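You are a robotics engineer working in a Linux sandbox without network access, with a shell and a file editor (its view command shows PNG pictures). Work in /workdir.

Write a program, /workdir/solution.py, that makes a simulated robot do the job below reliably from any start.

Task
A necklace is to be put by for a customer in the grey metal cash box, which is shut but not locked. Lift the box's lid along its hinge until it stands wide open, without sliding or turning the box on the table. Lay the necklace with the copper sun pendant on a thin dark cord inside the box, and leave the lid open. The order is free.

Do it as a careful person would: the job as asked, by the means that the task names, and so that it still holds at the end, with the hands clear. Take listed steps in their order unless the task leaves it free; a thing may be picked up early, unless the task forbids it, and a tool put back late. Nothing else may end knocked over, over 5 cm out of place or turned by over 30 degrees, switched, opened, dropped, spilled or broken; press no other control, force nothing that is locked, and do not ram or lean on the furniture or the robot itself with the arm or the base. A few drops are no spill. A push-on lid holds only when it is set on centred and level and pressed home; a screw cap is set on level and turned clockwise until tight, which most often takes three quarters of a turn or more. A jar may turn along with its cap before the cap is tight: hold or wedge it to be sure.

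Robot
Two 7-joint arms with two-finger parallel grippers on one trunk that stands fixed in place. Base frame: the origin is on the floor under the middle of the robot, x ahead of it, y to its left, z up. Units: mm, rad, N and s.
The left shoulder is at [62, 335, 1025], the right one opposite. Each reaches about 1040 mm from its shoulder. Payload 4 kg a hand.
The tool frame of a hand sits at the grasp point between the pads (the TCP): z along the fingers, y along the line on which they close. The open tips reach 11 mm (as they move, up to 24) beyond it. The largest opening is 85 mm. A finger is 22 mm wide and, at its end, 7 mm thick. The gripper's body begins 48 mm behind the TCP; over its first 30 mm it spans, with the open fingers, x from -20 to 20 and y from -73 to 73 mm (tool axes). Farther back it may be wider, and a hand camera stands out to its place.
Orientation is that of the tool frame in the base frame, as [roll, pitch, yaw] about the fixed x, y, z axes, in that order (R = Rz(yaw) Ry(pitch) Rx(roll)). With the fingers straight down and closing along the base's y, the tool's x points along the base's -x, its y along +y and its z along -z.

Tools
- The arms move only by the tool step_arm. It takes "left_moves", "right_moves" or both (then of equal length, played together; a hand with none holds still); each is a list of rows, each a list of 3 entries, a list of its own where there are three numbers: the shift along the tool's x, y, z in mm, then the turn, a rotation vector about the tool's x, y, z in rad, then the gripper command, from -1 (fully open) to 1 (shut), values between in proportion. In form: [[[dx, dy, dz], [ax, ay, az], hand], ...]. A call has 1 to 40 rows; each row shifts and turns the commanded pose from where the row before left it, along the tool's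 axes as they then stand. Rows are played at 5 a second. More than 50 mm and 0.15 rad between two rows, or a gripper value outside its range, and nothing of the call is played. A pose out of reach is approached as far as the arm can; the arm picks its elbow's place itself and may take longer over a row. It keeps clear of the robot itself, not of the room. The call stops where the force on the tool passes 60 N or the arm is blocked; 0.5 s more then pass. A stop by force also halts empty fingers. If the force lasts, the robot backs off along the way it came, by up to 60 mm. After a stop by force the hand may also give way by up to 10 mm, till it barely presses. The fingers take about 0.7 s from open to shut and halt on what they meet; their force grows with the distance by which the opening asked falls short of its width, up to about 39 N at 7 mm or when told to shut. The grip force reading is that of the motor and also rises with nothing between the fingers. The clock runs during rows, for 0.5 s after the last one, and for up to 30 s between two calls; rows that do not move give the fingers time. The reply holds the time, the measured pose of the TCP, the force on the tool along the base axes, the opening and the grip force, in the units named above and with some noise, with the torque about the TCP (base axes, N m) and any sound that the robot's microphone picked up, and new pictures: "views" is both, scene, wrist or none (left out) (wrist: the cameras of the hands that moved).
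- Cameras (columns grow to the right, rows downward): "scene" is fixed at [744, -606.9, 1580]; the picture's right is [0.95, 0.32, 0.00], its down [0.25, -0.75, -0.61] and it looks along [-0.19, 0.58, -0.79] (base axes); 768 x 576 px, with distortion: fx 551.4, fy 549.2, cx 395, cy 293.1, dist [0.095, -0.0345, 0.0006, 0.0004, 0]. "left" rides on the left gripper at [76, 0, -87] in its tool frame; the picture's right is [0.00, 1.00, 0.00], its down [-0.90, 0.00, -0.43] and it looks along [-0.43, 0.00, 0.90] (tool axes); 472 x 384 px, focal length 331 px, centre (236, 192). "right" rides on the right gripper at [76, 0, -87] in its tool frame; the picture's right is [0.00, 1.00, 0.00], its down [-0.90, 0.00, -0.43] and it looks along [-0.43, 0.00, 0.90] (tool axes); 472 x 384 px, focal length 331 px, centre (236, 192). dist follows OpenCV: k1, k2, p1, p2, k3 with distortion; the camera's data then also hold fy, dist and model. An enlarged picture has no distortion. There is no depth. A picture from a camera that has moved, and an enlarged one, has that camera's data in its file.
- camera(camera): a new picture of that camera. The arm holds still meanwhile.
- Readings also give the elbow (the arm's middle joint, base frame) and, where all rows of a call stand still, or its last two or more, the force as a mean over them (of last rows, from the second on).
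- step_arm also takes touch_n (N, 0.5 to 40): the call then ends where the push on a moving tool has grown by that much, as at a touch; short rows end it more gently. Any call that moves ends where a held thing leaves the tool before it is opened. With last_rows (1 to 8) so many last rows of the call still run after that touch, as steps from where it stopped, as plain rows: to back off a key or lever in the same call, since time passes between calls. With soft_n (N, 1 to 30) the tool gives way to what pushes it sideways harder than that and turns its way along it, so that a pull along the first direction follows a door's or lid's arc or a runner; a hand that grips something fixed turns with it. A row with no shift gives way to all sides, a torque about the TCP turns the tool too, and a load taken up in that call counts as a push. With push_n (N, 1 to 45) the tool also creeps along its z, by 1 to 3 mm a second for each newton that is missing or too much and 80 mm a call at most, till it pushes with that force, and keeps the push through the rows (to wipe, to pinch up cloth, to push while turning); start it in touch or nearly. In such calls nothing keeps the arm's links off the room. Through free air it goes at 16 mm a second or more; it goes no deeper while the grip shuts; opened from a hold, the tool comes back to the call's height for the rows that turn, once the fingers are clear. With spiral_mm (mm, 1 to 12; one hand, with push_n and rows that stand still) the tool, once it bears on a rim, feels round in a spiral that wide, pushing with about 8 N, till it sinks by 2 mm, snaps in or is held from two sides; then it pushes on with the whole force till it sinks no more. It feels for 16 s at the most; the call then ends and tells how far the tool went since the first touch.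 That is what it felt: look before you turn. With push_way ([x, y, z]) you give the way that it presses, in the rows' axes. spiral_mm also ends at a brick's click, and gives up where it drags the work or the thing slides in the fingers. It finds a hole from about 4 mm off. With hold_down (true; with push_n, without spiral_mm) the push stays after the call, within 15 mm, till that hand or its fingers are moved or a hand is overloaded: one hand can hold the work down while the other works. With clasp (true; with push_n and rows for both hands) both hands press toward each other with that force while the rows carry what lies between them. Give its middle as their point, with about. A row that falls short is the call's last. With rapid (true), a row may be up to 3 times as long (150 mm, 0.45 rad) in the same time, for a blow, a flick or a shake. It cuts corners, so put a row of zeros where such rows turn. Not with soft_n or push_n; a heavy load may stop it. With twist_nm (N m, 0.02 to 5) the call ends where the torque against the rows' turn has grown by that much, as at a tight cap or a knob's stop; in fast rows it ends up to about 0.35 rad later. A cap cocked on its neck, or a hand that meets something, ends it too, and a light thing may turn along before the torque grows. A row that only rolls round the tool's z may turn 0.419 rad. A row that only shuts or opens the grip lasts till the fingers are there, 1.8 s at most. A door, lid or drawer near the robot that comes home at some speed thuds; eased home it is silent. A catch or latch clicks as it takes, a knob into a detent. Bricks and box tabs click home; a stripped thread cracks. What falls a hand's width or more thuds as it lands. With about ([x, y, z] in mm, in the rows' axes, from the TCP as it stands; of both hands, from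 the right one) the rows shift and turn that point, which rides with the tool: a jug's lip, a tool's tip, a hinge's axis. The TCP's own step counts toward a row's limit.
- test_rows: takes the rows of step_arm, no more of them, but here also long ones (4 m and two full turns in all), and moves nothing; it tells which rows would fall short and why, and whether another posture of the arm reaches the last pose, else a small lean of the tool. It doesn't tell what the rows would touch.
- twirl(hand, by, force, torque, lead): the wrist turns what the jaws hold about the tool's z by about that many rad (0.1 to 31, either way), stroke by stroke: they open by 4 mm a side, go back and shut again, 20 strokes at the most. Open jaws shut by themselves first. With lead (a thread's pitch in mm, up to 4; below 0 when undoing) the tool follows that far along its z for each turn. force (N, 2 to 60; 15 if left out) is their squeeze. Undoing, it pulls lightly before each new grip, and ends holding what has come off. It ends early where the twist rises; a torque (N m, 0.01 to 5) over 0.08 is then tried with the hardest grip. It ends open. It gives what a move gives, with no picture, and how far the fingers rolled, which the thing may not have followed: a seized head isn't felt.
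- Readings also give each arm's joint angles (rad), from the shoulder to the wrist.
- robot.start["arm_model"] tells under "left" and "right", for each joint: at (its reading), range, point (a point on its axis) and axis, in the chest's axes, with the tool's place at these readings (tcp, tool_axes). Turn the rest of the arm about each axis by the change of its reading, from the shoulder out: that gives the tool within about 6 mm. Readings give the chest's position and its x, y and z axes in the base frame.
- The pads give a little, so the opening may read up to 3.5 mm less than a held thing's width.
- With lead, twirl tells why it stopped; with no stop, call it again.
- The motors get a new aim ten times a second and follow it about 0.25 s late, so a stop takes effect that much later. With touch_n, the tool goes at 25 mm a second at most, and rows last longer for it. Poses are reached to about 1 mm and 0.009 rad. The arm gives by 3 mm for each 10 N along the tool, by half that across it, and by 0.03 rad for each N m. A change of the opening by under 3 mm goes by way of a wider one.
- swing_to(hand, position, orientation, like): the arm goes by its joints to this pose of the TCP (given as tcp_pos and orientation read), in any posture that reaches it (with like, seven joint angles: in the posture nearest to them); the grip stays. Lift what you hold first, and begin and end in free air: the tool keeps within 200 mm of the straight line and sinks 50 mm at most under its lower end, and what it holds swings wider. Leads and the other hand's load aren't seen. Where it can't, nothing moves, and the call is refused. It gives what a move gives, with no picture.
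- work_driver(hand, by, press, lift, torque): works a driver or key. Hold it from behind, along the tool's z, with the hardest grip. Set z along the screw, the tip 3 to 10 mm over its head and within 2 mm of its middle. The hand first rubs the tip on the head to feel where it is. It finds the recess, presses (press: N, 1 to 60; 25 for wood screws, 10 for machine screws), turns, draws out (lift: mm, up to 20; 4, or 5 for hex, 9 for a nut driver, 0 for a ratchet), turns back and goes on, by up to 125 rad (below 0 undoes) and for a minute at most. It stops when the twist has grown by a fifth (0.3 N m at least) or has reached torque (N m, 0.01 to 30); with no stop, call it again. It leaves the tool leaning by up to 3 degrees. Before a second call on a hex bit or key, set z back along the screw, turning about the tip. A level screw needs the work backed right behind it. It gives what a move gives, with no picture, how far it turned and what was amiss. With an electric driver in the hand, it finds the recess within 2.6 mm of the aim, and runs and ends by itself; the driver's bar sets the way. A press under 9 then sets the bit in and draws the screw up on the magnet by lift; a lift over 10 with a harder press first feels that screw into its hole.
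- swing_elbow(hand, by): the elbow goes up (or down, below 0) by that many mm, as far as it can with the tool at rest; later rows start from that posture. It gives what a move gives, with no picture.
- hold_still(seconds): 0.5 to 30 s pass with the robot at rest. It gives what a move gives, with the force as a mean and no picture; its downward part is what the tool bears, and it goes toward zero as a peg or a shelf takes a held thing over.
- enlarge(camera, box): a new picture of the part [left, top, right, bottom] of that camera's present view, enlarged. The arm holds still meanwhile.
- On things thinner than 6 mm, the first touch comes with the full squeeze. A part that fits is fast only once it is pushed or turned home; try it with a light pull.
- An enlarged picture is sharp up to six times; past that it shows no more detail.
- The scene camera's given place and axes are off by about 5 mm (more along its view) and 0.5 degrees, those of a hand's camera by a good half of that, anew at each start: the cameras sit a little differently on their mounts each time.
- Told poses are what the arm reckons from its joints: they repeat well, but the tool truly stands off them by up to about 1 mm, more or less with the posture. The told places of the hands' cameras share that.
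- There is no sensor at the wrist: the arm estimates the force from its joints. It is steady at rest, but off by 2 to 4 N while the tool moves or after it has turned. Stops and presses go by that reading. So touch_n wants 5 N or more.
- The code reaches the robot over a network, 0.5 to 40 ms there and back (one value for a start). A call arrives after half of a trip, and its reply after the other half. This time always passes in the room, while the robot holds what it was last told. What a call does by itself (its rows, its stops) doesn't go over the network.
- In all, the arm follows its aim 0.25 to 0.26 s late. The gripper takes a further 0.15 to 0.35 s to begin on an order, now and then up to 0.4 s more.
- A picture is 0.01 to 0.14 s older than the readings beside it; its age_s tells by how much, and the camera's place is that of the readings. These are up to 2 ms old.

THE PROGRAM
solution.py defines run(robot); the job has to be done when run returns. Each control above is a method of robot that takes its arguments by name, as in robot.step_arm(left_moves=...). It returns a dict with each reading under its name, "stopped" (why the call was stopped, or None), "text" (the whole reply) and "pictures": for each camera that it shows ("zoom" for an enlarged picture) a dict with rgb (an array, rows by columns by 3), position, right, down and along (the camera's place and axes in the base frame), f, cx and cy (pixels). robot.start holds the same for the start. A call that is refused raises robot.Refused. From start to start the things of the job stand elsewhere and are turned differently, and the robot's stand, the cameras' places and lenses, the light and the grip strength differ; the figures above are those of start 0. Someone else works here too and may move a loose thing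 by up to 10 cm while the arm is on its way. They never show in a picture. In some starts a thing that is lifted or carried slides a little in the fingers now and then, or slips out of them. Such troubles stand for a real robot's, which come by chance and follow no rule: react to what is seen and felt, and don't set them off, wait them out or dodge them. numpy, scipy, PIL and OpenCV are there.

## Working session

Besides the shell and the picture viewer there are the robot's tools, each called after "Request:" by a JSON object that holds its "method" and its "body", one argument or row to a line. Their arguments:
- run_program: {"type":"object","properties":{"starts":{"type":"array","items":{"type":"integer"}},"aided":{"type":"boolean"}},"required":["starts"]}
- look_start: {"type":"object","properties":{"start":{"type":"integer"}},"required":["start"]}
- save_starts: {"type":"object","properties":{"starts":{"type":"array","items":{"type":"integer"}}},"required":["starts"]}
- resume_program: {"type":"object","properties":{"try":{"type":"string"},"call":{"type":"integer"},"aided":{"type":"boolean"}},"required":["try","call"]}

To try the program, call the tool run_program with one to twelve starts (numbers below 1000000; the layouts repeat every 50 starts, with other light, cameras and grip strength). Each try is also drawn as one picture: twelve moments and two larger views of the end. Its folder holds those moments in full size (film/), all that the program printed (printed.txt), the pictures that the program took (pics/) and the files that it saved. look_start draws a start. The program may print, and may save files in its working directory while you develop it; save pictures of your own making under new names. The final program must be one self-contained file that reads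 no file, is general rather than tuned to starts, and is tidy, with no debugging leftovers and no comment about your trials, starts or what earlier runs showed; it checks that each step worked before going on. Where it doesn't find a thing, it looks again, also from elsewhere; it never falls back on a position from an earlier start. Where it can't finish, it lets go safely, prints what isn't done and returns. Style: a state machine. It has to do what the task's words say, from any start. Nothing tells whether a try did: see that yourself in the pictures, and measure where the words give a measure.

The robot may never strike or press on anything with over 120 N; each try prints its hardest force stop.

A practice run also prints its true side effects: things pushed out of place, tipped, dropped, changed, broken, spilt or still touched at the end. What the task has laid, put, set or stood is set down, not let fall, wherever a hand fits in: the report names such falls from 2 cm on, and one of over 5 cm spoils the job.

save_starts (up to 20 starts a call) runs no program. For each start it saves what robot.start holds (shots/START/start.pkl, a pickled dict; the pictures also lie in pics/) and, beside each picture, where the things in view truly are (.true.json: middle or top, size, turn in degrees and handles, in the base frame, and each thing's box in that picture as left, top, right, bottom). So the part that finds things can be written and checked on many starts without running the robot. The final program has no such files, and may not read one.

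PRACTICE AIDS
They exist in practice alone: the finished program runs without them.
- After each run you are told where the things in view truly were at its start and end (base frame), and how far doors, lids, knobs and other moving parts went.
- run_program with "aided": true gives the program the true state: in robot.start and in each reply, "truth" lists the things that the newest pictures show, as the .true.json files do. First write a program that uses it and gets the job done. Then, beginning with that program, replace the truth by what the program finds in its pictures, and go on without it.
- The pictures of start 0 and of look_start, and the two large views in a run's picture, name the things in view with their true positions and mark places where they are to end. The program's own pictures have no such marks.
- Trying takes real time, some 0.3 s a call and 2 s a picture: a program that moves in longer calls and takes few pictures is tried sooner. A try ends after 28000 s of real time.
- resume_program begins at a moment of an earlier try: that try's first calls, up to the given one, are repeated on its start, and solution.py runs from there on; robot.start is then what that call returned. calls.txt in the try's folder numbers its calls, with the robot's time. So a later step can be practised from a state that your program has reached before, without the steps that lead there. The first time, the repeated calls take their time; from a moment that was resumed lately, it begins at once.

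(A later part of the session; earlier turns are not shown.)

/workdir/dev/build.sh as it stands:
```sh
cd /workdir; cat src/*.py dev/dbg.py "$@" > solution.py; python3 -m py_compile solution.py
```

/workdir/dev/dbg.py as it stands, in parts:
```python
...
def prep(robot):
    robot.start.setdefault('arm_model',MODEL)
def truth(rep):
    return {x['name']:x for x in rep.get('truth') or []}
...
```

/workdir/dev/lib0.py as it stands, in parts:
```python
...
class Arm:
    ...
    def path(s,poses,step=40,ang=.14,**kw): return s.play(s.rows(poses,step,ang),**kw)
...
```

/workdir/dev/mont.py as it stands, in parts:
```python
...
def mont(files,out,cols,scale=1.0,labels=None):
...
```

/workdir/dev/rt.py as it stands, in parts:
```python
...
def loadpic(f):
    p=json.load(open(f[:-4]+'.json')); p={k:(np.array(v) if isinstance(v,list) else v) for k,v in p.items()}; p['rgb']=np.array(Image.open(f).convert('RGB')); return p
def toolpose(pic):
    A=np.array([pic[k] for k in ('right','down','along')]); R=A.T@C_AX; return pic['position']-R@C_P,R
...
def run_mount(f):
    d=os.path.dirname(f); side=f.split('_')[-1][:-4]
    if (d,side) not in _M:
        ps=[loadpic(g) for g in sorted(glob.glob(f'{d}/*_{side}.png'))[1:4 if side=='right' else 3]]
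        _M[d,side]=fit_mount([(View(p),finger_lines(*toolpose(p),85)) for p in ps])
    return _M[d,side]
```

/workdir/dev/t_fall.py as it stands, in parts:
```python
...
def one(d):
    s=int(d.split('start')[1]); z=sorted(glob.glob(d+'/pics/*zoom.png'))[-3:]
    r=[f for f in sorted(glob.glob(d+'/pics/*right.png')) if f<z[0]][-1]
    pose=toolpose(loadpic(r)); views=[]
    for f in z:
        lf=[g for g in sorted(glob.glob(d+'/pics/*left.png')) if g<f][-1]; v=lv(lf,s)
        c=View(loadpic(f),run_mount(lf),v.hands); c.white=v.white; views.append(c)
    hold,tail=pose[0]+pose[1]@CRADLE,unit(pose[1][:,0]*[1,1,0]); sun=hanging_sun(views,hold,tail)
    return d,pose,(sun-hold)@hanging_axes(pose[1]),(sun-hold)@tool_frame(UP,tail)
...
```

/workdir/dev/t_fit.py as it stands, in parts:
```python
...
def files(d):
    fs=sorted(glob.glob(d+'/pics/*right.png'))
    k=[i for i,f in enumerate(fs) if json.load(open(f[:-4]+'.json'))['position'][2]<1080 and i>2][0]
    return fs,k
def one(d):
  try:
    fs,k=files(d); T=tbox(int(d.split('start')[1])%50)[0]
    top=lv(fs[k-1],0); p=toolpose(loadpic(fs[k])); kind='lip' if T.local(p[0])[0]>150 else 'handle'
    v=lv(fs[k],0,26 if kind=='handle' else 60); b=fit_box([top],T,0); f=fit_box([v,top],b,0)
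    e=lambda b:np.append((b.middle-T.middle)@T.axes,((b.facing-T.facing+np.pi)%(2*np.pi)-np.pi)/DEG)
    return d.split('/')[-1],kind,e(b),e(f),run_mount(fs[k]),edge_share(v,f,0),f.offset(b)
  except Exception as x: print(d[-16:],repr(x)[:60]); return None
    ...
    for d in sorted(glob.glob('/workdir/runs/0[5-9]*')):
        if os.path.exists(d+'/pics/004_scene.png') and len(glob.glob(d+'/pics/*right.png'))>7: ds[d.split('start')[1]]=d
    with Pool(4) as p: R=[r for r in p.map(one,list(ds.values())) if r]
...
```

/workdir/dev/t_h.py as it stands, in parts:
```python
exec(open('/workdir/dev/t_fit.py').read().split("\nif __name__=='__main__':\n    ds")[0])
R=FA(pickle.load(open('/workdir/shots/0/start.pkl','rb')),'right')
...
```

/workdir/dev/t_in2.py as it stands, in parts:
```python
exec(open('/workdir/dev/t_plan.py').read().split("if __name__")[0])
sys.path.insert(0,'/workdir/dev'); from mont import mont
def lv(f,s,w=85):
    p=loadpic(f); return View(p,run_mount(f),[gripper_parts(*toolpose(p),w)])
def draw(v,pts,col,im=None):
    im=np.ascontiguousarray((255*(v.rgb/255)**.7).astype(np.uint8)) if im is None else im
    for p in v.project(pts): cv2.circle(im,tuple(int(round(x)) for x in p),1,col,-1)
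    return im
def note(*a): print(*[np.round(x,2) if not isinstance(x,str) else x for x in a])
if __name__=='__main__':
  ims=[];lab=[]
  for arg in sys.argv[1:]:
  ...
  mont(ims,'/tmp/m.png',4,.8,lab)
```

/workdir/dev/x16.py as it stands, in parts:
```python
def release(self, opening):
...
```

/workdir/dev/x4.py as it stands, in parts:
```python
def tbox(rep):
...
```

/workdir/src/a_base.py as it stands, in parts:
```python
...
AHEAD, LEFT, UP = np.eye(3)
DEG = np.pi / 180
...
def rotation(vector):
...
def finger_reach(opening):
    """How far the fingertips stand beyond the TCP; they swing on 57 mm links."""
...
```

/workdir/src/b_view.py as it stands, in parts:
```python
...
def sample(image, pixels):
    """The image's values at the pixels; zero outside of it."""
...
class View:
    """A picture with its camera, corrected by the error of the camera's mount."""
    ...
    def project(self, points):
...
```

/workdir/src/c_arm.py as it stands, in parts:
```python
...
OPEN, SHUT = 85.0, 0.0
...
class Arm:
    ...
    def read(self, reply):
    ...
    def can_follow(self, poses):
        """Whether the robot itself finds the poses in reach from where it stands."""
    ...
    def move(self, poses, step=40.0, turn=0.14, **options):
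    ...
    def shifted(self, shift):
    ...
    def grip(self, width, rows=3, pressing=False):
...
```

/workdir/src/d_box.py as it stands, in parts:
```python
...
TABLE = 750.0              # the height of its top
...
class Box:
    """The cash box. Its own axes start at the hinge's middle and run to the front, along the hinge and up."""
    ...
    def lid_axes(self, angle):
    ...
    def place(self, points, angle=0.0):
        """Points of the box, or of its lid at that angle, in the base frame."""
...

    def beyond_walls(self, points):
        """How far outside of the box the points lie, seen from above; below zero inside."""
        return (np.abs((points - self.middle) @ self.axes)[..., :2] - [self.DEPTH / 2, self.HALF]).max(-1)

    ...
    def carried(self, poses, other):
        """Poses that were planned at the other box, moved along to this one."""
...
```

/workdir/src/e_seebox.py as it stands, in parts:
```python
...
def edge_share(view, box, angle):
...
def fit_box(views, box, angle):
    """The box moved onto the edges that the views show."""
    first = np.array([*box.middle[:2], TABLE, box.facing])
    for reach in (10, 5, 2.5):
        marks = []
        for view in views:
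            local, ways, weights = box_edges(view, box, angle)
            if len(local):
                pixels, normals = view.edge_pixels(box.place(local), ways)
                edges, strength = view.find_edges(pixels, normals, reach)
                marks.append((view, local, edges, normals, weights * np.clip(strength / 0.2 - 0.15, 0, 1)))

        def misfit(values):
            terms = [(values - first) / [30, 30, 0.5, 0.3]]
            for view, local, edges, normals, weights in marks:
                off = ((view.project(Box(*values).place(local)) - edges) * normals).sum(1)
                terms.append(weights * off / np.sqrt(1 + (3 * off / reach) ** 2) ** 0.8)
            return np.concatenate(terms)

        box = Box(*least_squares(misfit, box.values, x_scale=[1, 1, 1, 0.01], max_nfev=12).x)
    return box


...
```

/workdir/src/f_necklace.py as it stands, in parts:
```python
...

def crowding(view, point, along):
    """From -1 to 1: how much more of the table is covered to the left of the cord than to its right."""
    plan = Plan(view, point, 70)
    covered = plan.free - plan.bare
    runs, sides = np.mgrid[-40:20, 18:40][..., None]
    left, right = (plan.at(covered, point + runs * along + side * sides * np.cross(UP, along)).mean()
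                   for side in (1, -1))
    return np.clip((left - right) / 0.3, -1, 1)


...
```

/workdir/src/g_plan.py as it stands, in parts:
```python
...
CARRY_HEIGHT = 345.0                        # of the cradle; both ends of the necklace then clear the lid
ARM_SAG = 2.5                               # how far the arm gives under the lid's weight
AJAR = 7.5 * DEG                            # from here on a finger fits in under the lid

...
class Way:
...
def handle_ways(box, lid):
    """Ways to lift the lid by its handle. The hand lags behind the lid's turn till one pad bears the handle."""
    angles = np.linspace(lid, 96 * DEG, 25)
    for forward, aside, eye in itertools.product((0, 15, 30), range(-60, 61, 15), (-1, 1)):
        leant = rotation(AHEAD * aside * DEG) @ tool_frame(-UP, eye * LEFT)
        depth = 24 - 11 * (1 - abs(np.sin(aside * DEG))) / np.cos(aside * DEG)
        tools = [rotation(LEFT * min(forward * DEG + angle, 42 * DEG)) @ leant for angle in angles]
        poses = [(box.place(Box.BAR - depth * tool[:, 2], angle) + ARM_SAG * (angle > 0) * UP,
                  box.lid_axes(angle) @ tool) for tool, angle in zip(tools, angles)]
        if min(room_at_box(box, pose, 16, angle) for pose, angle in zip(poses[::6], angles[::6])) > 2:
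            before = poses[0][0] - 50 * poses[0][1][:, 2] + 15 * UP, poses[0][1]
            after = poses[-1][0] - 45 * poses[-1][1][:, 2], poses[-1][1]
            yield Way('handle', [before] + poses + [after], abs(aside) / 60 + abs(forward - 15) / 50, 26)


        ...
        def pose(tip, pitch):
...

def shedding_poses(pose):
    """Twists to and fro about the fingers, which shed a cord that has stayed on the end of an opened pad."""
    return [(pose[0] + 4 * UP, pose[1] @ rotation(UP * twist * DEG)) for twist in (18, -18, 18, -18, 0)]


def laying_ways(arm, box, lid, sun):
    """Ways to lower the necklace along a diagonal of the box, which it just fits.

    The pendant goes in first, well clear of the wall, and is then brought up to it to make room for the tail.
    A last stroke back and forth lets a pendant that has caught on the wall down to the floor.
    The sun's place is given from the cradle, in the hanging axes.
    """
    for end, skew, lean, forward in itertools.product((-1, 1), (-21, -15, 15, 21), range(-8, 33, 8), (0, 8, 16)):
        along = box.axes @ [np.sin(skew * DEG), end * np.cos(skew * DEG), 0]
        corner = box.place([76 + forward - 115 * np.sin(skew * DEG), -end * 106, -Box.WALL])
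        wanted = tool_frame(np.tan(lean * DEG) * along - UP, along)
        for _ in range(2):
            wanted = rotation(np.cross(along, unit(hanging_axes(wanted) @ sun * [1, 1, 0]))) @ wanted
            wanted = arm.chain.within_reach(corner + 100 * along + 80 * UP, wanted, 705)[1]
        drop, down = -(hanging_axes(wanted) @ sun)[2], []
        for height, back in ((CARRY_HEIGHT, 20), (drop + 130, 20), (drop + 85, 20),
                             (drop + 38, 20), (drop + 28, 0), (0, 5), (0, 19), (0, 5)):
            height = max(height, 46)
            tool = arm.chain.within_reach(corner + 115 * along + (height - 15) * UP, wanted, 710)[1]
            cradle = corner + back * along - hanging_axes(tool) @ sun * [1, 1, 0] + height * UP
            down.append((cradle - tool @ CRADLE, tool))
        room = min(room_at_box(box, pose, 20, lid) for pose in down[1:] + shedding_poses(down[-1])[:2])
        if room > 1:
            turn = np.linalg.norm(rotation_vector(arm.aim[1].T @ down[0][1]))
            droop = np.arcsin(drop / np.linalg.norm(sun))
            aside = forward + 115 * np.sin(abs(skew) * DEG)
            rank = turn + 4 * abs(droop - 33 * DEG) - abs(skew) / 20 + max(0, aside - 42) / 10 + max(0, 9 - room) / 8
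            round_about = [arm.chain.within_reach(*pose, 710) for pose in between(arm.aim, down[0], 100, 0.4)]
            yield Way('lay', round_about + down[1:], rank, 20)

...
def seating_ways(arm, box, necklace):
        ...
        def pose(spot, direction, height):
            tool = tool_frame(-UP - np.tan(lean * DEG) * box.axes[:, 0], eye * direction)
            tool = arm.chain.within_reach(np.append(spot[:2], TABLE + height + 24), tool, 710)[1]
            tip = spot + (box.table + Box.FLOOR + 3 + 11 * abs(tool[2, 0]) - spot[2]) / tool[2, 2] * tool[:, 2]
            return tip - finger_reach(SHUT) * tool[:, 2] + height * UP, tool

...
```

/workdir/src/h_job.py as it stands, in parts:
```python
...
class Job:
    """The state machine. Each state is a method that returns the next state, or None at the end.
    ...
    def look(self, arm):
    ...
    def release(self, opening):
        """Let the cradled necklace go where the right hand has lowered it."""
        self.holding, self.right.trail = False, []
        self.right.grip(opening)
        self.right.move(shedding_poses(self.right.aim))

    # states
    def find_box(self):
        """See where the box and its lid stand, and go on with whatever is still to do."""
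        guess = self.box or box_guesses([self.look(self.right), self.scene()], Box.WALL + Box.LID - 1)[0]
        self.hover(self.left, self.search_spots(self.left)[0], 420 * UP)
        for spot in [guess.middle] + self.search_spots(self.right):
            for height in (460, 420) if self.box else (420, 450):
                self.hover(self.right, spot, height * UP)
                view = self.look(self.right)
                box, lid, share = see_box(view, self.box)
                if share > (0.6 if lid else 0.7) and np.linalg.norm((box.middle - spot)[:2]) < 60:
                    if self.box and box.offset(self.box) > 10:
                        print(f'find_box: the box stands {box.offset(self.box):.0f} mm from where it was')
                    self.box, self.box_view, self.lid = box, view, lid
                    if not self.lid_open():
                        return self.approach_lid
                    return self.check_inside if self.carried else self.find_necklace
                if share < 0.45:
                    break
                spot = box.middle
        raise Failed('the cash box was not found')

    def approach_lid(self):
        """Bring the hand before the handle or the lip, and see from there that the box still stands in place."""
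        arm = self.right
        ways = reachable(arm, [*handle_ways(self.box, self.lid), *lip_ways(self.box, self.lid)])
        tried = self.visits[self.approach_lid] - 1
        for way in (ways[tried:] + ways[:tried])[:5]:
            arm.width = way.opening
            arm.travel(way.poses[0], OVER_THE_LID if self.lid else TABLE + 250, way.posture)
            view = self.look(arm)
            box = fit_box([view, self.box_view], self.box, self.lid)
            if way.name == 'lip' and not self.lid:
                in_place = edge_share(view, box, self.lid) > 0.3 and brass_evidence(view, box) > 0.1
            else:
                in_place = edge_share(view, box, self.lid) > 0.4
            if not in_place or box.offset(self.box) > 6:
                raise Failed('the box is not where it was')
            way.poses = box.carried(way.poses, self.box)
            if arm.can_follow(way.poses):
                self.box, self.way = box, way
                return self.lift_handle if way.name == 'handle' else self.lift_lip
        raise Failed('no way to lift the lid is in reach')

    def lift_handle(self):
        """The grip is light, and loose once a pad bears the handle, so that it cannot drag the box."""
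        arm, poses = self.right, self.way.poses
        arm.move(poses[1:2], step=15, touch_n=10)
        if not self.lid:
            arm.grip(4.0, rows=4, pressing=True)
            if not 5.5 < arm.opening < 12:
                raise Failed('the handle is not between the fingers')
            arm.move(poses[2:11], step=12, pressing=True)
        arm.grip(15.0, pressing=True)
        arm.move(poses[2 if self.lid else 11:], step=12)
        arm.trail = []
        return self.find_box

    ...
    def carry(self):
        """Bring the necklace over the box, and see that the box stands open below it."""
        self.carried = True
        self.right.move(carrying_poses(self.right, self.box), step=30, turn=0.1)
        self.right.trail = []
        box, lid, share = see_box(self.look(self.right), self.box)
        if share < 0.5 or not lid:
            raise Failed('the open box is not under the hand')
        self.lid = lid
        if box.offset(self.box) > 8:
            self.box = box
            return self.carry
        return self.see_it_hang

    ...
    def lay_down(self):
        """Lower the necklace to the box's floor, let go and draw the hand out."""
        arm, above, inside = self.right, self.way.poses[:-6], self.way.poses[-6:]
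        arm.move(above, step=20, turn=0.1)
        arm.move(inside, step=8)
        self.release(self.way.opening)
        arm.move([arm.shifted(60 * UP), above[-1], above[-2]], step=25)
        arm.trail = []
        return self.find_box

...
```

Request:
{"method": "resume_program", "body": {
  "try": "088_start700219",
  "call": 76,
  "aided": true
}}

```text
start 700219: the program ran to its end; ended at 134 s after 2 calls; force stops 0; side effects: none; picture: runs/094_start700219/film.png
truly, at the start (base frame, mm): lid of the cash box middle [624.0, -358.0, 828.0], turned to -0.0 degrees (shut 0.0, open 100.0); copper sun necklace middle [691.0, 284.0, 753.0], turned -90.0 degrees; cash box middle [620.0, -358.0, 777.0], turned -93.0 degrees; cash box key middle [553.0, -361.0, 785.0], turned to 90.0 degrees (shut 0.0, open 90.0); lapis sun pendant middle [585.0, -27.0, 758.0], turned -90.0 degrees; malachite sun pendant middle [585.0, 28.0, 758.0], turned -90.0 degrees; turquoise shell pendant middle [580.0, 82.0, 757.0], turned -90.0 degrees; linen liner middle [602.0, -2.0, 754.0], turned -90.0 degrees; drop charm middle [577.0, 113.0, 756.0], turned -90.0 degrees; dolphin charm middle [586.0, 103.0, 756.0], turned -90.0 degrees; green stone pendant middle [581.0, 135.0, 759.0], turned -90.0 degrees; shell charm middle [602.0, 98.0, 756.0], turned -90.0 degrees; garnet sun pendant middle [625.0, 0.0, 758.0], turned -90.0 degrees; linen liner middle [602.0, 100.0, 753.0], turned -90.0 degrees; fish bead middle [626.0, 62.0, 757.0], turned -90.0 degrees; copper sun charm middle [616.0, 86.0, 758.0], turned -90.0 degrees
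truly, at the end (base frame, mm): lid of the cash box middle [733.0, -368.0, 878.0], turned to 100.0 degrees (shut 0.0, open 100.0); copper sun necklace middle [595.0, -368.0, 757.0], turned -17.0 degrees; open cash box top [622.0, -363.0, 753.0], turned -93.0 degrees; cash box middle [617.0, -362.0, 777.0], turned -93.0 degrees; cash box key middle [550.0, -366.0, 785.0], turned to 90.0 degrees (shut 0.0, open 90.0); turquoise wrapped pendant middle [822.0, -372.0, 754.0], turned -90.0 degrees; jewellery brush middle [840.0, -290.0, 767.0], turned -90.0 degrees; garnet wrapped pendant middle [826.0, -491.0, 754.0], turned -90.0 degrees; rose quartz wrapped pendant middle [820.0, -520.0, 754.0], turned -90.0 degrees; water jug middle [910.0, -435.0, 822.0], turned 110.0 degrees; oval hoop earring middle [688.0, 328.0, 752.0], turned -90.0 degrees; oval hoop earring middle [691.0, 309.0, 752.0], turned -90.0 degrees; large hoop earring middle [690.0, 363.0, 751.0], turned -90.0 degrees; oblong hoop earring middle [723.0, 329.0, 751.0], turned -90.0 degrees; oblong hoop earring middle [726.0, 314.0, 751.0], turned -90.0 degrees; thick hoop earring middle [726.0, 360.0, 752.0], turned -90.0 degrees
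truly, parts that move: lid of the cash box turns from 0 (shut) to 100 (open) degrees: -0 at the start, -0 to 100 on the way, 100 at the end; cash box key turns from 0 (shut) to 90 (open) degrees: 90 at the start, 90 to 90 on the way, 90 at the end
{'right_tcp_pos': [620.0, -370.7, 780.5], 'right_orientation': [-3.14, -0.417, 1.124], 'right_force': [-0.5, 1.7, 0.0], 'right_mean force': [-0.54, 1.31, -0.2], 'right_torque': [-0.14, -0.26, -0.13], 'right_opening': 20.3, 'right_grasp_force': 0.0, 'right_elbow': [342.9, -501.1, 1284.2]} right_elbow: [342.9, -501.1, 1284.2]
right joints allow a turn about the tool's z of: [5.236, -2.443]
chest position: [0.0, 0.0, 1024.8]
chest axes: [[1.0, 0.0, 0.0], [0.0, 1.0, 0.0], [0.0, 0.0, 1.0]]
{'name': 'lid of the cash box', 'centre': [733.0, -368.0, 878.0], 'handles': [[754.0, -369.0, 873.0], [728.0, -368.0, 958.0]], 'moves': 'turns', 'axis': [0.05, 1.0, 0.0], 'pivot': [698.0, -366.0, 805.0], 'now': 100.0, 'shut_open': [0.0, 100.0]}
{'name': 'cash box', 'centre': [617.0, -362.0, 777.0], 'size': [250.0, 159.0, 55.0], 'yaw': -93.0, 'tilt': 0, 'foot_top_z': [750.0, 805.0]}
```

```bash
cd /workdir; cat > dev/t_mv.py <<'E'
exec(open('/workdir/dev/t_in2.py').read().split("\nif __name__=='__main__':\n  ims")[0])
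d='/workdir/runs/088_start700219'; b=tbox(19)[0]; print(b.values)
for n,w,a in ((14,85,0),(33,85,100),(65,0,100),(88,0,100),(104,85,100)):
    print(n,fit_box([lv(f'{d}/pics/{n:03d}_right.png',0,w)],b,a*DEG).values)
E
python3 dev/t_mv.py; sed -n 14,30p runs/088_start700219/calls.txt | tr '\n' ';'
```

```text
[ 625.09 -357.85  750.     -3.21]
14 [ 623.51 -358.02  749.36   -3.2 ]
33 [ 626.46 -359.35  747.61   -3.2 ]
65 [ 626.18 -358.79  747.94   -3.2 ]
88 [ 623.53 -357.78  749.99   -3.19]
104 [ 622.51 -364.28  748.05   -3.19]
14 24.4 s step_arm;15 25.7 s step_arm;16 25.8 s camera;17 25.9 s test_rows;18 29.0 s step_arm;19 33.1 s step_arm;20 33.1 s camera;21 39.7 s step_arm;22 40.4 s step_arm;23 41.6 s step_arm;24 41.6 s test_rows;25 45.0 s step_arm;26 45.7 s step_arm;27 45.8 s camera;28 47.0 s step_arm;29 47.0 s camera;30 49.2 s enlarge;
```

```bash
cd /workdir; cat > dev/t_fit2.py <<'E'
src=open('/workdir/dev/t_fit.py').read().split("\nif __name__=='__main__':\n    ds")[0]; exec(src)
import re
code=re.search(r'def fit_box.*?\n    return box\n',open('/workdir/src/e_seebox.py').read()+open('/workdir/src/d_box.py').read(),re.S).group(0)
exec(re.sub(r'\[30, 30, [\d.]+,',f'[30, 30, {sys.argv[1]},',code))
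def two(d):
    r=one(d)
    if not r: return
    fs,k=files(d); z=sorted(glob.glob(d+'/pics/*zoom.png'))
    if not z: return
    f=[f for f in fs if f<z[0]][-1]; T=tbox(int(d.split('start')[1])%50)[0]; v=lv(f,0); b=fit_box([v],T,Box.WIDE_OPEN)
    top=lv(fs[k-1],0)
    return r+(np.append((b.middle-T.middle)@T.axes,(b.facing-T.facing)/DEG),edge_share(v,b,Box.WIDE_OPEN),edge_share(top,fit_box([top],T,0),0))
if __name__=='__main__':
    ds={}
    for d in sorted(glob.glob('/workdir/runs/0[6-9]*')):
        if os.path.exists(d+'/pics/004_scene.png') and len(glob.glob(d+'/pics/*right.png'))>7: ds[d.split('start')[1]]=d
    with Pool(4) as p: R=[r for r in p.map(two,list(ds.values())) if r]
    np.set_printoptions(precision=2,suppress=True,linewidth=200)
    for kind,i in(('handle',3),('lip',3),('',7)):
        E=np.array([r[i] for r in R if kind in r[1] and abs(r[i]).max()<12]); print(kind,i,len(E),E.mean(0),E.std(0),E.min(0),E.max(0))
    print('open share',np.sort([r[8] for r in R])[:8],'top',np.sort([r[9] for r in R])[:4]); print('near',[np.sort([r[5] for r in R if r[1]==k])[:4] for k in('handle','lip')])
E
for p in 0.5 0.1; do python3 dev/t_fit2.py $p; done
```

```text
handle 3 46 [-0.1  -0.18  0.1  -0.11] [0.77 0.94 0.81 0.3 ] [-2.37 -2.41 -3.05 -0.84] [1.52 1.59 2.13 0.44]
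lip 3 37 [-0.24 -0.11  0.61 -0.01] [0.95 1.08 0.6  0.32] [-2.34 -2.74 -0.48 -0.68] [2.16 3.19 2.28 0.55]
 7 83 [-2.87 -0.15 -1.73 -0.06] [1.44 1.32 0.38 0.42] [-7.28 -3.61 -2.5  -0.97] [ 0.39  3.36 -0.81  0.91]
open share [0.6  0.63 0.67 0.74 0.74 0.76 0.77 0.78] top [0.82 0.86 0.87 0.88]
near [array([0.35, 0.62, 0.71, 0.75]), array([0.5 , 0.5 , 0.53, 0.6 ])]
handle 3 46 [-0.12 -0.15  0.   -0.09] [0.85 0.89 0.1  0.31] [-2.31 -2.3  -0.19 -0.85] [1.51 1.6  0.24 0.47]
lip 3 37 [-0.22 -0.09  0.08 -0.01] [0.99 1.   0.1  0.32] [-2.38 -2.79 -0.17 -0.68] [2.26 2.45 0.31 0.58]
 7 83 [-2.3   0.19 -0.06 -0.02] [1.6  1.94 0.03 0.48] [-7.74 -3.15 -0.11 -1.08] [1.35 5.02 0.01 0.99]
open share [0.59 0.64 0.64 0.64 0.65 0.65 0.66 0.66] top [0.73 0.76 0.82 0.84]
near [array([0.2 , 0.36, 0.37, 0.41]), array([0.21, 0.22, 0.3 , 0.4 ])]
```

Request:
{"method": "resume_program", "body": {
  "try": "088_start700219",
  "call": 69,
  "aided": true
}}

```text
start 700219: the program ran to its end; ended at 123 s after 2 calls; force stops 0; side effects: sun cord is still touched; picture: runs/095_start700219/film.png
truly, at the start (base frame, mm): lid of the cash box middle [624.0, -358.0, 828.0], turned to -0.0 degrees (shut 0.0, open 100.0); copper sun necklace middle [691.0, 284.0, 753.0], turned -90.0 degrees; cash box middle [620.0, -358.0, 777.0], turned -93.0 degrees; cash box key middle [553.0, -361.0, 785.0], turned to 90.0 degrees (shut 0.0, open 90.0); lapis sun pendant middle [585.0, -27.0, 758.0], turned -90.0 degrees; malachite sun pendant middle [585.0, 28.0, 758.0], turned -90.0 degrees; turquoise shell pendant middle [580.0, 82.0, 757.0], turned -90.0 degrees; linen liner middle [602.0, -2.0, 754.0], turned -90.0 degrees; drop charm middle [577.0, 113.0, 756.0], turned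 -90.0 degrees; dolphin charm middle [586.0, 103.0, 756.0], turned -90.0 degrees; green stone pendant middle [581.0, 135.0, 759.0], turned -90.0 degrees; shell charm middle [602.0, 98.0, 756.0], turned -90.0 degrees; garnet sun pendant middle [625.0, 0.0, 758.0], turned -90.0 degrees; linen liner middle [602.0, 100.0, 753.0], turned -90.0 degrees; fish bead middle [626.0, 62.0, 757.0], turned -90.0 degrees; copper sun charm middle [616.0, 86.0, 758.0], turned -90.0 degrees
truly, at the end (base frame, mm): lid of the cash box middle [737.0, -365.0, 878.0], turned to 100.0 degrees (shut 0.0, open 100.0); copper sun necklace middle [615.0, -367.0, 904.0], turned -19.0 degrees; open cash box top [626.0, -358.0, 753.0], turned -93.0 degrees; cash box middle [621.0, -358.0, 777.0], turned -93.0 degrees; cash box key middle [554.0, -361.0, 785.0], turned to 90.0 degrees (shut 0.0, open 90.0); turquoise wrapped pendant middle [822.0, -372.0, 754.0], turned -90.0 degrees; jewellery brush middle [840.0, -290.0, 767.0], turned -90.0 degrees; garnet wrapped pendant middle [826.0, -491.0, 754.0], turned -90.0 degrees; rose quartz wrapped pendant middle [820.0, -520.0, 754.0], turned -90.0 degrees; oval hoop earring middle [688.0, 328.0, 752.0], turned -90.0 degrees; oval hoop earring middle [691.0, 309.0, 752.0], turned -90.0 degrees; large hoop earring middle [690.0, 363.0, 751.0], turned -90.0 degrees; oblong hoop earring middle [723.0, 329.0, 751.0], turned -90.0 degrees; oblong hoop earring middle [726.0, 314.0, 751.0], turned -90.0 degrees; thick hoop earring middle [726.0, 360.0, 752.0], turned -90.0 degrees; wire heart earring middle [634.0, 318.0, 753.0], turned -90.0 degrees
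truly, parts that move: lid of the cash box turns from 0 (shut) to 100 (open) degrees: -0 at the start, -0 to 100 on the way, 100 at the end; cash box key turns from 0 (shut) to 90 (open) degrees: 90 at the start, 90 to 90 on the way, 90 at the end
{'right_tcp_pos': [624.6, -361.0, 925.5], 'right_orientation': [-3.138, -0.421, 1.117], 'right_force': [0.5, 0.7, -2.1], 'right_torque': [0.14, -0.05, -0.2], 'right_opening': 0.0, 'right_grasp_force': 30.9, 'right_elbow': [290.0, -464.0, 1351.1]} right_elbow: [290.0, -464.0, 1351.1]
right joints allow a turn about the tool's z of: [5.061, -2.443]
chest position: [0.0, 0.0, 1024.8]
chest axes: [[1.0, 0.0, 0.0], [0.0, 1.0, 0.0], [0.0, 0.0, 1.0]]
{'name': 'lid of the cash box', 'centre': [737.0, -365.0, 878.0], 'handles': [[758.0, -366.0, 873.0], [732.0, -364.0, 958.0]], 'moves': 'turns', 'axis': [0.06, 1.0, 0.0], 'pivot': [702.0, -363.0, 805.0], 'now': 100.0, 'shut_open': [0.0, 100.0]}
{'name': 'cash box', 'centre': [621.0, -358.0, 777.0], 'size': [250.0, 159.0, 55.0], 'yaw': -93.0, 'tilt': 0, 'foot_top_z': [750.0, 805.0]}
```

```bash
cd /workdir; python3 - <<'E'
s=open('src/f_necklace.py').read()
s=s.replace('''def crowding(view, point, along):''','''def cord_on_pad(view, pose, opening):
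    """Whether a hand's own camera sees a cord cross the plain side of an opened pad, on whose rear end it lies."""
    return pad_marks(view, pose, opening).max() > 0.1


def pad_marks(view, pose, opening):
    side, across, along = np.meshgrid((-1, 1), np.arange(1.8, 5.3, 0.35), np.arange(-34, -6, 0.5), indexing='ij')
    points = np.stack([np.full(side.shape, 11), side * (opening / 2 + across), finger_reach(opening) + along], -1)
    shade = sample(cv2.GaussianBlur(view.log.mean(2), (0, 0), 0.7, sigmaY=2), view.project(pose[0] + points @ pose[1].T))
    return np.ptp(shade, axis=1)[:, :24].mean(1)


def crowding(view, point, along):''')
open('src/f_necklace.py','w').write(s)
E
cat > dev/t_pad.py <<'E'
exec(open('/workdir/dev/t_in2.py').read().split("\nif __name__=='__main__':\n  ims")[0])
C=[]
def add(d,ks,pos,parent=None):
    fs=sorted(glob.glob(f'{d}/pics/*right.png'))
    for k in ks: C.append((fs[k],pos,sorted(glob.glob(f'{parent or d}/pics/*right.png'))[0]))
r='/workdir/runs/'
add(r+'083_start640048',(-5,-4,-3,-2),1,r+'081_start640048'); add(r+'084_start640048',(-6,-5,-4),1,r+'081_start640048'); add(r+'088_start700164',(-5,),1)
add(r+'084_start640048',(-3,-2,-1),0,r+'081_start640048'); add(r+'086_start230035',(-1,),0,r+'081_start230035')
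for d in sorted(glob.glob(r+'088*')): add(d,(-4,),0)
ims=[];lab=[]
for f,pos,par in C:
    p=loadpic(f); v=View(p,run_mount(par)); pose=toolpose(p); m=pad_marks(v,pose,20)
    im=cv2.resize((255*(v.rgb[200:330,156:316]/255)**.6).astype(np.uint8),None,fx=2,fy=2,interpolation=cv2.INTER_CUBIC)
    for s in(-1,1):
        q=v.project(pose[0]+np.array([(11,s*(10+a),finger_reach(20)+z) for a,z in((1.8,-34),(5.2,-34),(5.2,-22),(1.8,-22))])@pose[1].T)
        cv2.polylines(im,[((q-[156,200])*2+.5).round().astype(np.int32)],True,(255,0,0),1)
    ims.append(im); lab.append(f'{pos} {m.round(3)}')
mont(ims,'/tmp/m.png',6,.8,lab); print(lab)
E
python3 dev/t_pad.py
```

```text
['1 [0.16 0.51]', '1 [0.15 0.36]', '1 [0.14 0.45]', '1 [0.15 0.57]', '1 [0.16 0.53]', '1 [0.16 0.42]', '1 [0.14 0.32]', '1 [0.08 0.37]', '0 [0.16 0.19]', '0 [0.12 0.21]', '0 [0.14 0.19]', '0 [0.11 0.19]', '0 [0.28 0.58]', '0 [0.42 0.61]', '0 [0.09 0.2 ]', '0 [0.08 0.22]', '0 [0.39 0.33]', '0 [0.11 0.41]', '0 [0.34 0.28]', '0 [0.15 0.26]', '0 [0.15 0.05]', '0 [0.04 0.08]', '0 [0.06 0.2 ]', '0 [0.19 0.46]']
```

View /tmp/m.png

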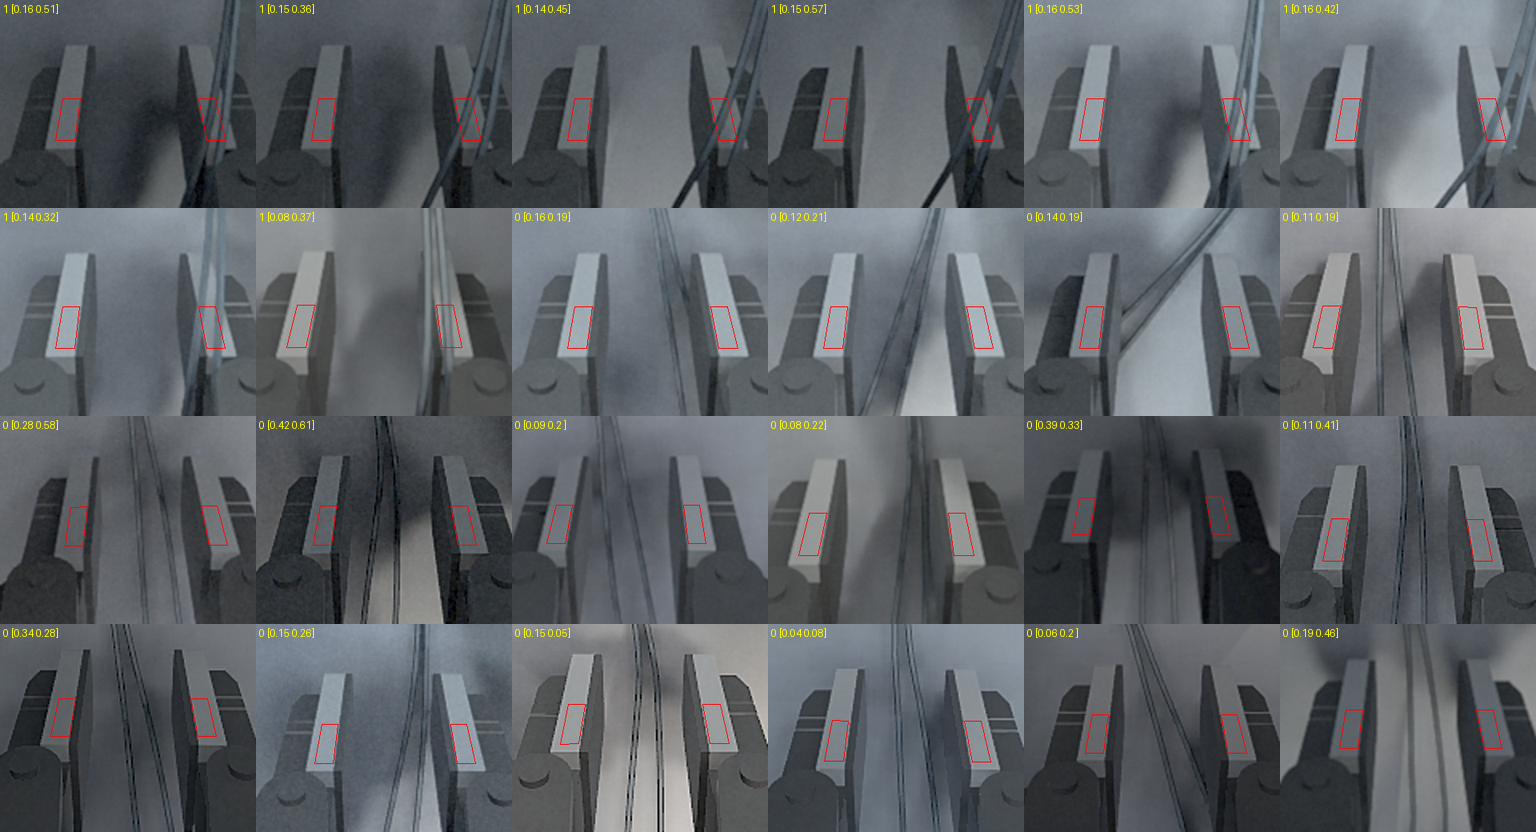

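```bash
cd /workdir; python3 - <<'E'
import re
s=open('src/f_necklace.py').read()
s=re.sub(r'def pad_marks.*?\n\n\n','''def pad_marks(view, pose, opening):
    side, across, along = np.meshgrid((-1, 1), np.arange(0.5, 8.1, 0.25), np.arange(-34, -22, 0.5), indexing='ij')
    face = np.stack([np.full(side.shape, 11), side * (opening / 2 + across), finger_reach(opening) + along], -1)
    shade = sample(cv2.GaussianBlur(view.log.mean(2), (3, 7), 0), view.project(pose[0] + face @ pose[1].T))
    return np.min([np.ptp(shade[:, k:k + WW], axis=1).mean(1) for k in range(32-WW)], 0)


''',s,flags=re.S)
open('src/f_necklace.py','w').write(s)
s=open('dev/t_pad.py').read()
s=s.replace("C=[]","C=[]; WW=int(sys.argv[1])").replace("{m.round(3)}","{m.max():.2f}")
open('dev/t_pad.py','w').write(s)
E
for w in 11 13 15 17; do python3 dev/t_pad.py $w; done
```

```text
['1 0.39', '1 0.33', '1 0.42', '1 0.53', '1 0.39', '1 0.35', '1 0.29', '1 0.24', '0 0.01', '0 0.01', '0 0.01', '0 0.01', '0 0.03', '0 0.03', '0 0.02', '0 0.01', '0 0.04', '0 0.02', '0 0.02', '0 0.02', '0 0.01', '0 0.02', '0 0.01', '0 0.01']
['1 0.42', '1 0.37', '1 0.46', '1 0.56', '1 0.44', '1 0.42', '1 0.31', '1 0.30', '0 0.02', '0 0.01', '0 0.02', '0 0.01', '0 0.03', '0 0.03', '0 0.02', '0 0.01', '0 0.04', '0 0.02', '0 0.02', '0 0.02', '0 0.02', '0 0.02', '0 0.01', '0 0.02']
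['1 0.46', '1 0.40', '1 0.48', '1 0.57', '1 0.47', '1 0.48', '1 0.35', '1 0.32', '0 0.02', '0 0.02', '0 0.02', '0 0.02', '0 0.04', '0 0.03', '0 0.03', '0 0.01', '0 0.05', '0 0.03', '0 0.03', '0 0.03', '0 0.02', '0 0.02', '0 0.02', '0 0.02']
['1 0.49', '1 0.42', '1 0.50', '1 0.58', '1 0.50', '1 0.53', '1 0.39', '1 0.37', '0 0.03', '0 0.03', '0 0.04', '0 0.03', '0 0.06', '0 0.04', '0 0.04', '0 0.02', '0 0.06', '0 0.03', '0 0.04', '0 0.04', '0 0.04', '0 0.04', '0 0.03', '0 0.03']
```

```bash
cd /workdir; python3 - <<'E'
import re
def sub(f,*pairs):
    s=open(f).read()
    for a,b in pairs:
        assert s.count(a)==1,(f,a,s.count(a)); s=s.replace(a,b)
    open(f,'w').write(s)
s=open('src/f_necklace.py').read()
s=re.sub(r'def cord_on_pad.*?def crowding','''def cord_on_pad(view, pose, opening):
    """Whether a cord has stayed on the rear end of an opened pad: it then crosses that pad's plain side."""
    side, across, along = np.meshgrid((-1, 1), np.arange(0.5, 8.1, 0.25), np.arange(-34, -22, 0.5), indexing='ij')
    faces = np.stack([np.full(side.shape, 11), side * (opening / 2 + across), finger_reach(opening) + along], -1)
    shade = sample(cv2.GaussianBlur(view.log.mean(2), (3, 7), 0), view.project(pose[0] + faces @ pose[1].T))
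    plainest = np.min([np.ptp(shade[:, first:first + 15], axis=1).mean(1) for first in range(17)], 0)
    return plainest.max() > 0.13


def crowding''',s,flags=re.S)
open('src/f_necklace.py','w').write(s)
sub('src/d_box.py',('''    def beyond_walls(self, points):''','''    def levelled(self):
        """The box set on the table; the height of a fitted one takes up errors of the camera."""
        return Box(*self.middle[:2], TABLE, self.facing)

    def beyond_walls(self, points):'''))
f='src/e_seebox.py' if 'def fit_box' in open('src/e_seebox.py').read() else 'src/d_box.py'
sub(f,("first = np.array([*box.middle[:2], TABLE, box.facing])","first = box.levelled().values"))
sub('src/g_plan.py',
("ARM_SAG = 2.5                               # how far the arm gives under the lid's weight\n","LAYING_HEIGHT = 47.0                        # of the cradle; the fingertips then just clear the box's floor\nARM_SAG = 2.0                               # how far the arm gives when it takes up the lid's weight\n"),
("    angles = np.linspace(lid, 96 * DEG, 25)\n","    angles = np.linspace(lid, 96 * DEG, 25)\n    lifts = np.interp(angles / DEG, (0, 4, 16, 40), (0, ARM_SAG, ARM_SAG, -1))\n"),
("""        poses = [(box.place(Box.BAR - depth * tool[:, 2], angle) + ARM_SAG * (angle > 0) * UP,
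                  box.lid_axes(angle) @ tool) for tool, angle in zip(tools, angles)]
""","""        poses = [(box.place(Box.BAR - depth * tool[:, 2], angle) + lift * UP, box.lid_axes(angle) @ tool)
                 for tool, angle, lift in zip(tools, angles, lifts)]
"""),
('''def shedding_poses(pose):
    """Twists to and fro about the fingers, which shed a cord that has stayed on the end of an opened pad."""
    return [(pose[0] + 4 * UP, pose[1] @ rotation(UP * twist * DEG)) for twist in (18, -18, 18, -18, 0)]
''','''def shedding_poses(pose, twist):
    """A twist to and fro about the fingers, which sheds a cord that has stayed on the end of an opened pad."""
    return [(pose[0] + 5 * UP, pose[1] @ rotation(UP * turn * DEG)) for turn in (0, twist, -twist, 0)]
'''),
("    A last stroke back and forth lets a pendant that has caught on the wall down to the floor.\n",""),
("(drop + 28, 0), (0, 5), (0, 19), (0, 5)):","(drop + 28, 0), (0, 5)):"),
("height = max(height, 46)","height = max(height, LAYING_HEIGHT)"),
("for pose in down[1:] + shedding_poses(down[-1])[:2])","for pose in down[1:] + shedding_poses(down[-1], 26)[1:3])"),
("(box.table + Box.FLOOR + 3 + 11","(box.table + Box.FLOOR + 1.5 + 11"),
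)
sub('src/h_job.py',
('''        """Let the cradled necklace go where the right hand has lowered it."""
        self.holding, self.right.trail = False, []
        self.right.grip(opening)
        self.right.move(shedding_poses(self.right.aim))
''','''        """Let the lowered cord slide down a slot between the right pads. One that stays on a pad is twisted off."""
        arm, lowered = self.right, self.right.aim
        self.holding, arm.trail = False, []
        for twist in (0, 20, 32, 0, 32):
            if twist:
                arm.move([pose for pose in shedding_poses(lowered, twist) if arm.can_follow([pose])])
            else:
                for width in (SHUT, 3.5, 7.0, opening):
                    arm.grip(width)
            if not cord_on_pad(self.look(arm), arm.pose, arm.opening):
                return
        print('release: the cord still seems to lie on a pad')
'''),
("self.box, self.box_view, self.lid = box, view, lid","self.box, self.box_view, self.lid = box.levelled(), view, lid"),
("""            way.poses = box.carried(way.poses, self.box)
            if arm.can_follow(way.poses):
                self.box, self.way = box, way
""","""            way.poses = box.levelled().carried(way.poses, self.box)
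            if arm.can_follow(way.poses):
                self.box, self.way = box.levelled(), way
"""),
("""            arm.move(poses[2:11], step=12, pressing=True)
        arm.grip(15.0, pressing=True)
        arm.move(poses[2 if self.lid else 11:], step=12)
""","""            arm.move(poses[2:12], step=12, pressing=True)
        arm.grip(13.0, pressing=True)
        arm.move(poses[2 if self.lid else 12:], step=12)
"""),
("            self.box = box\n            return self.carry","            self.box = box.levelled()\n            return self.carry"),
("self.way.poses[:-6], self.way.poses[-6:]","self.way.poses[:-4], self.way.poses[-4:]"),
)
E
sed -i 's/m=pad_marks(v,pose,20)/m=np.array(float(cord_on_pad(v,pose,20)))/' dev/t_pad.py; python3 dev/t_pad.py 1
cat > dev/x15.py <<'E'
def run(robot):
    prep(robot); job=Job(robot); arm=job.right; arm.width=SHUT
    def show(tag):
        t=truth(robot.camera(camera='right')).get('copper sun necklace',{})
        print(tag,t.get('centre'),t.get('foot_top_z'),t.get('yaw'),arm.opening)
    for w in (0,3.5,7,20):
        arm.grip(w); show(w)
E
sh dev/build.sh dev/x15.py; for s in 42 48; do tail -22 runs/075_start$s/calls.txt | head -14| tr '\n' ';'; echo; done
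```

```text
['1 1.00', '1 1.00', '1 1.00', '1 1.00', '1 1.00', '1 1.00', '1 1.00', '1 1.00', '0 0.00', '0 0.00', '0 0.00', '0 0.00', '0 0.00', '0 0.00', '0 0.00', '0 0.00', '0 0.00', '0 0.00', '0 0.00', '0 0.00', '0 0.00', '0 0.00', '0 0.00', '0 0.00']
64 110.8 s enlarge;65 111.7 s step_arm;66 111.7 s test_rows;67 116.5 s step_arm;68 120.3 s swing_to;69 121.0 s step_arm;70 121.8 s step_arm;71 126.7 s step_arm;72 131.2 s step_arm;73 132.9 s step_arm;74 137.7 s step_arm;75 141.1 s step_arm;76 141.8 s step_arm;77 143.8 s step_arm;
70 105.8 s enlarge;71 106.9 s step_arm;72 106.9 s camera;73 107.0 s enlarge;74 107.8 s step_arm;75 115.0 s swing_to;76 115.8 s step_arm;77 116.6 s step_arm;78 122.4 s step_arm;79 127.1 s step_arm;80 128.7 s step_arm;81 133.4 s step_arm;82 136.7 s step_arm;83 137.4 s step_arm;
```

Request:
{"method": "resume_program", "body": {
  "try": "075_start42",
  "call": 72,
  "aided": true
}}

```text
start 42: the program ran to its end; ended at 138 s after 10 calls; force stops 0; side effects: none; picture: runs/096_start42/film.png
truly, at the start (base frame, mm): lid of the cash box middle [679.0, -388.0, 828.0], turned to -0.0 degrees (shut 0.0, open 100.0); copper sun necklace middle [741.0, 234.0, 753.0], turned -90.0 degrees; cash box middle [675.0, -389.0, 777.0], turned -78.0 degrees; green stone pendant middle [631.0, 85.0, 759.0], turned -90.0 degrees; turquoise shell pendant middle [630.0, 32.0, 757.0], turned -90.0 degrees; drop charm middle [627.0, 63.0, 756.0], turned -90.0 degrees; dolphin charm middle [636.0, 53.0, 756.0], turned -90.0 degrees; shell charm middle [652.0, 48.0, 756.0], turned -90.0 degrees; malachite stone charm middle [645.0, 17.0, 757.0], turned -90.0 degrees; seahorse charm middle [659.0, 58.0, 758.0], turned -90.0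 degrees; linen liner middle [652.0, 50.0, 753.0], turned -90.0 degrees; malachite sun pendant middle [635.0, -22.0, 758.0], turned -90.0 degrees; copper sun charm middle [666.0, 35.0, 758.0], turned -90.0 degrees; lapis pendant middle [672.0, 82.0, 758.0], turned -90.0 degrees; copper bangle middle [647.0, 150.0, 756.0], turned -90.0 degrees; fish bead middle [676.0, 12.0, 757.0], turned -90.0 degrees
truly, at the end (base frame, mm): lid of the cash box middle [789.0, -364.0, 878.0], turned to 100.0 degrees (shut 0.0, open 100.0); copper sun necklace middle [677.0, -373.0, 757.0], turned -131.0 degrees; open cash box top [680.0, -388.0, 753.0], turned -77.0 degrees; cash box middle [676.0, -389.0, 777.0], turned -77.0 degrees; cash box key middle [612.0, -410.0, 785.0], turned to 90.0 degrees (shut 0.0, open 90.0); turquoise wrapped pendant middle [872.0, -423.0, 754.0], turned -90.0 degrees; jewellery brush middle [890.0, -340.0, 767.0], turned -90.0 degrees; garnet wrapped pendant middle [876.0, -541.0, 754.0], turned -90.0 degrees; rose quartz wrapped pendant middle [870.0, -570.0, 754.0], turned -90.0 degrees; polish tin lid middle [978.0, -335.0, 771.0], turned -90.0 degrees; rose quartz earring middle [693.0, 355.0, 754.0], turned -90.0 degrees; lapis sun pendant middle [635.0, -77.0, 758.0], turned -90.0 degrees; water jug middle [960.0, -485.0, 822.0], turned 110.0 degrees; wire heart earring middle [683.0, 303.0, 752.0], turned -90.0 degrees; large hoop earring middle [742.0, 337.0, 751.0], turned -90.0 degrees; large hoop earring middle [740.0, 313.0, 751.0], turned -90.0 degrees
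truly, parts that move: lid of the cash box turns from 0 (shut) to 100 (open) degrees: -0 at the start, -0 to 100 on the way, 100 at the end; cash box key turns from 0 (shut) to 90 (open) degrees: 90 at the start, 90 to 90 on the way, 90 at the end
0 [671.0, -371.0, 782.0] [748.0, 817.0] -139.0 0.0
3.5 [672.0, -374.0, 775.0] [753.0, 798.0] -136.0 2.0
7 [677.0, -373.0, 757.0] [752.0, 762.0] -131.0 6.9
20 [677.0, -373.0, 757.0] [752.0, 762.0] -131.0 20.1
```

Request:
{"method": "resume_program", "body": {
  "try": "075_start48",
  "call": 79,
  "aided": true
}}

```text
start 48: the program ran to its end; ended at 133 s after 10 calls; force stops 0; side effects: none; picture: runs/097_start48/film.png
truly, at the start (base frame, mm): lid of the cash box middle [675.0, -254.0, 828.0], turned to -0.0 degrees (shut 0.0, open 100.0); copper sun necklace middle [741.0, 334.0, 753.0], turned -90.0 degrees; cash box middle [678.0, -254.0, 777.0], turned 94.0 degrees; malachite sun pendant middle [635.0, 78.0, 758.0], turned -90.0 degrees; lapis sun pendant middle [635.0, 23.0, 758.0], turned -90.0 degrees; turquoise shell pendant middle [630.0, 132.0, 757.0], turned -90.0 degrees; linen liner middle [652.0, 48.0, 754.0], turned -90.0 degrees; garnet sun pendant middle [675.0, 50.0, 758.0], turned -90.0 degrees; dolphin charm middle [636.0, 153.0, 756.0], turned -90.0 degrees; drop charm middle [627.0, 163.0, 756.0], turned -90.0 degrees; fish bead middle [676.0, 112.0, 757.0], turned -90.0 degrees; shell charm middle [652.0, 148.0, 756.0], turned -90.0 degrees; copper sun charm middle [666.0, 135.0, 758.0], turned -90.0 degrees; linen liner middle [652.0, 150.0, 753.0], turned -90.0 degrees; green stone pendant middle [631.0, 185.0, 759.0], turned -90.0 degrees; seahorse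 charm middle [659.0, 158.0, 758.0], turned -90.0 degrees
truly, at the end (base frame, mm): lid of the cash box middle [562.0, -263.0, 878.0], turned to 100.0 degrees (shut 0.0, open 100.0); copper sun necklace middle [654.0, -262.0, 757.0], turned -9.0 degrees; open cash box top [673.0, -255.0, 753.0], turned 94.0 degrees; cash box middle [678.0, -255.0, 777.0], turned 94.0 degrees; cash box key middle [744.0, -243.0, 785.0], turned to 90.0 degrees (shut 0.0, open 90.0); turquoise wrapped pendant middle [872.0, -323.0, 754.0], turned -90.0 degrees; jewellery brush middle [890.0, -240.0, 767.0], turned -90.0 degrees; lapis sun pendant middle [635.0, 23.0, 758.0], turned -90.0 degrees; polish tin lid middle [978.0, -235.0, 771.0], turned -90.0 degrees; metal polish tin middle [978.0, -235.0, 761.0], turned -90.0 degrees; wire heart earring middle [684.0, 368.0, 753.0], turned -90.0 degrees; wide plain copper ring middle [727.0, 251.0, 765.0], turned -90.0 degrees; linen liner middle [652.0, 48.0, 754.0], turned -90.0 degrees; garnet sun pendant middle [675.0, 50.0, 758.0], turned -90.0 degrees; jasper copper ring middle [740.0, 275.0, 757.0], turned -90.0 degrees; oval hoop earring middle [741.0, 359.0, 752.0], turned -90.0 degrees
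truly, parts that move: lid of the cash box turns from 0 (shut) to 100 (open) degrees: -0 at the start, -0 to 100 on the way, 100 at the end; cash box key turns from 0 (shut) to 90 (open) degrees: 90 at the start, 90 to 90 on the way, 90 at the end
0 [668.0, -273.0, 784.0] [748.0, 820.0] -8.0 0.0
3.5 [668.0, -273.0, 784.0] [748.0, 820.0] -8.0 0.0
7 [654.0, -262.0, 757.0] [752.0, 762.0] -9.0 6.4
20 [654.0, -262.0, 757.0] [752.0, 762.0] -9.0 20.5
```

```bash
cd /workdir; M=$(python3 - <<'E'
exec(open('/workdir/dev/rt.py').read())
print(run_mount('/workdir/runs/081_start640048/pics/000_right.png').tolist())
E
); cat > dev/x18.py <<E
def run(robot):
    prep(robot); job=Job(robot); arm=job.right; arm.width=SHUT; arm.mount=np.array($M)
    g=arm.grip; arm.grip=lambda w,**k: g(w,**k) if w>10 else None
    c=cord_on_pad
    def spy(*a):
        r=c(*a); print('on pad',r,truth(robot.camera(camera='right')).get('copper sun necklace',{}).get('foot_top_z')); return r
    globals()['cord_on_pad']=spy
    job.release(20.); arm.move([arm.shifted(90*UP)],step=25)
E
sh dev/build.sh dev/x18.py
```

```text
(no output)
```

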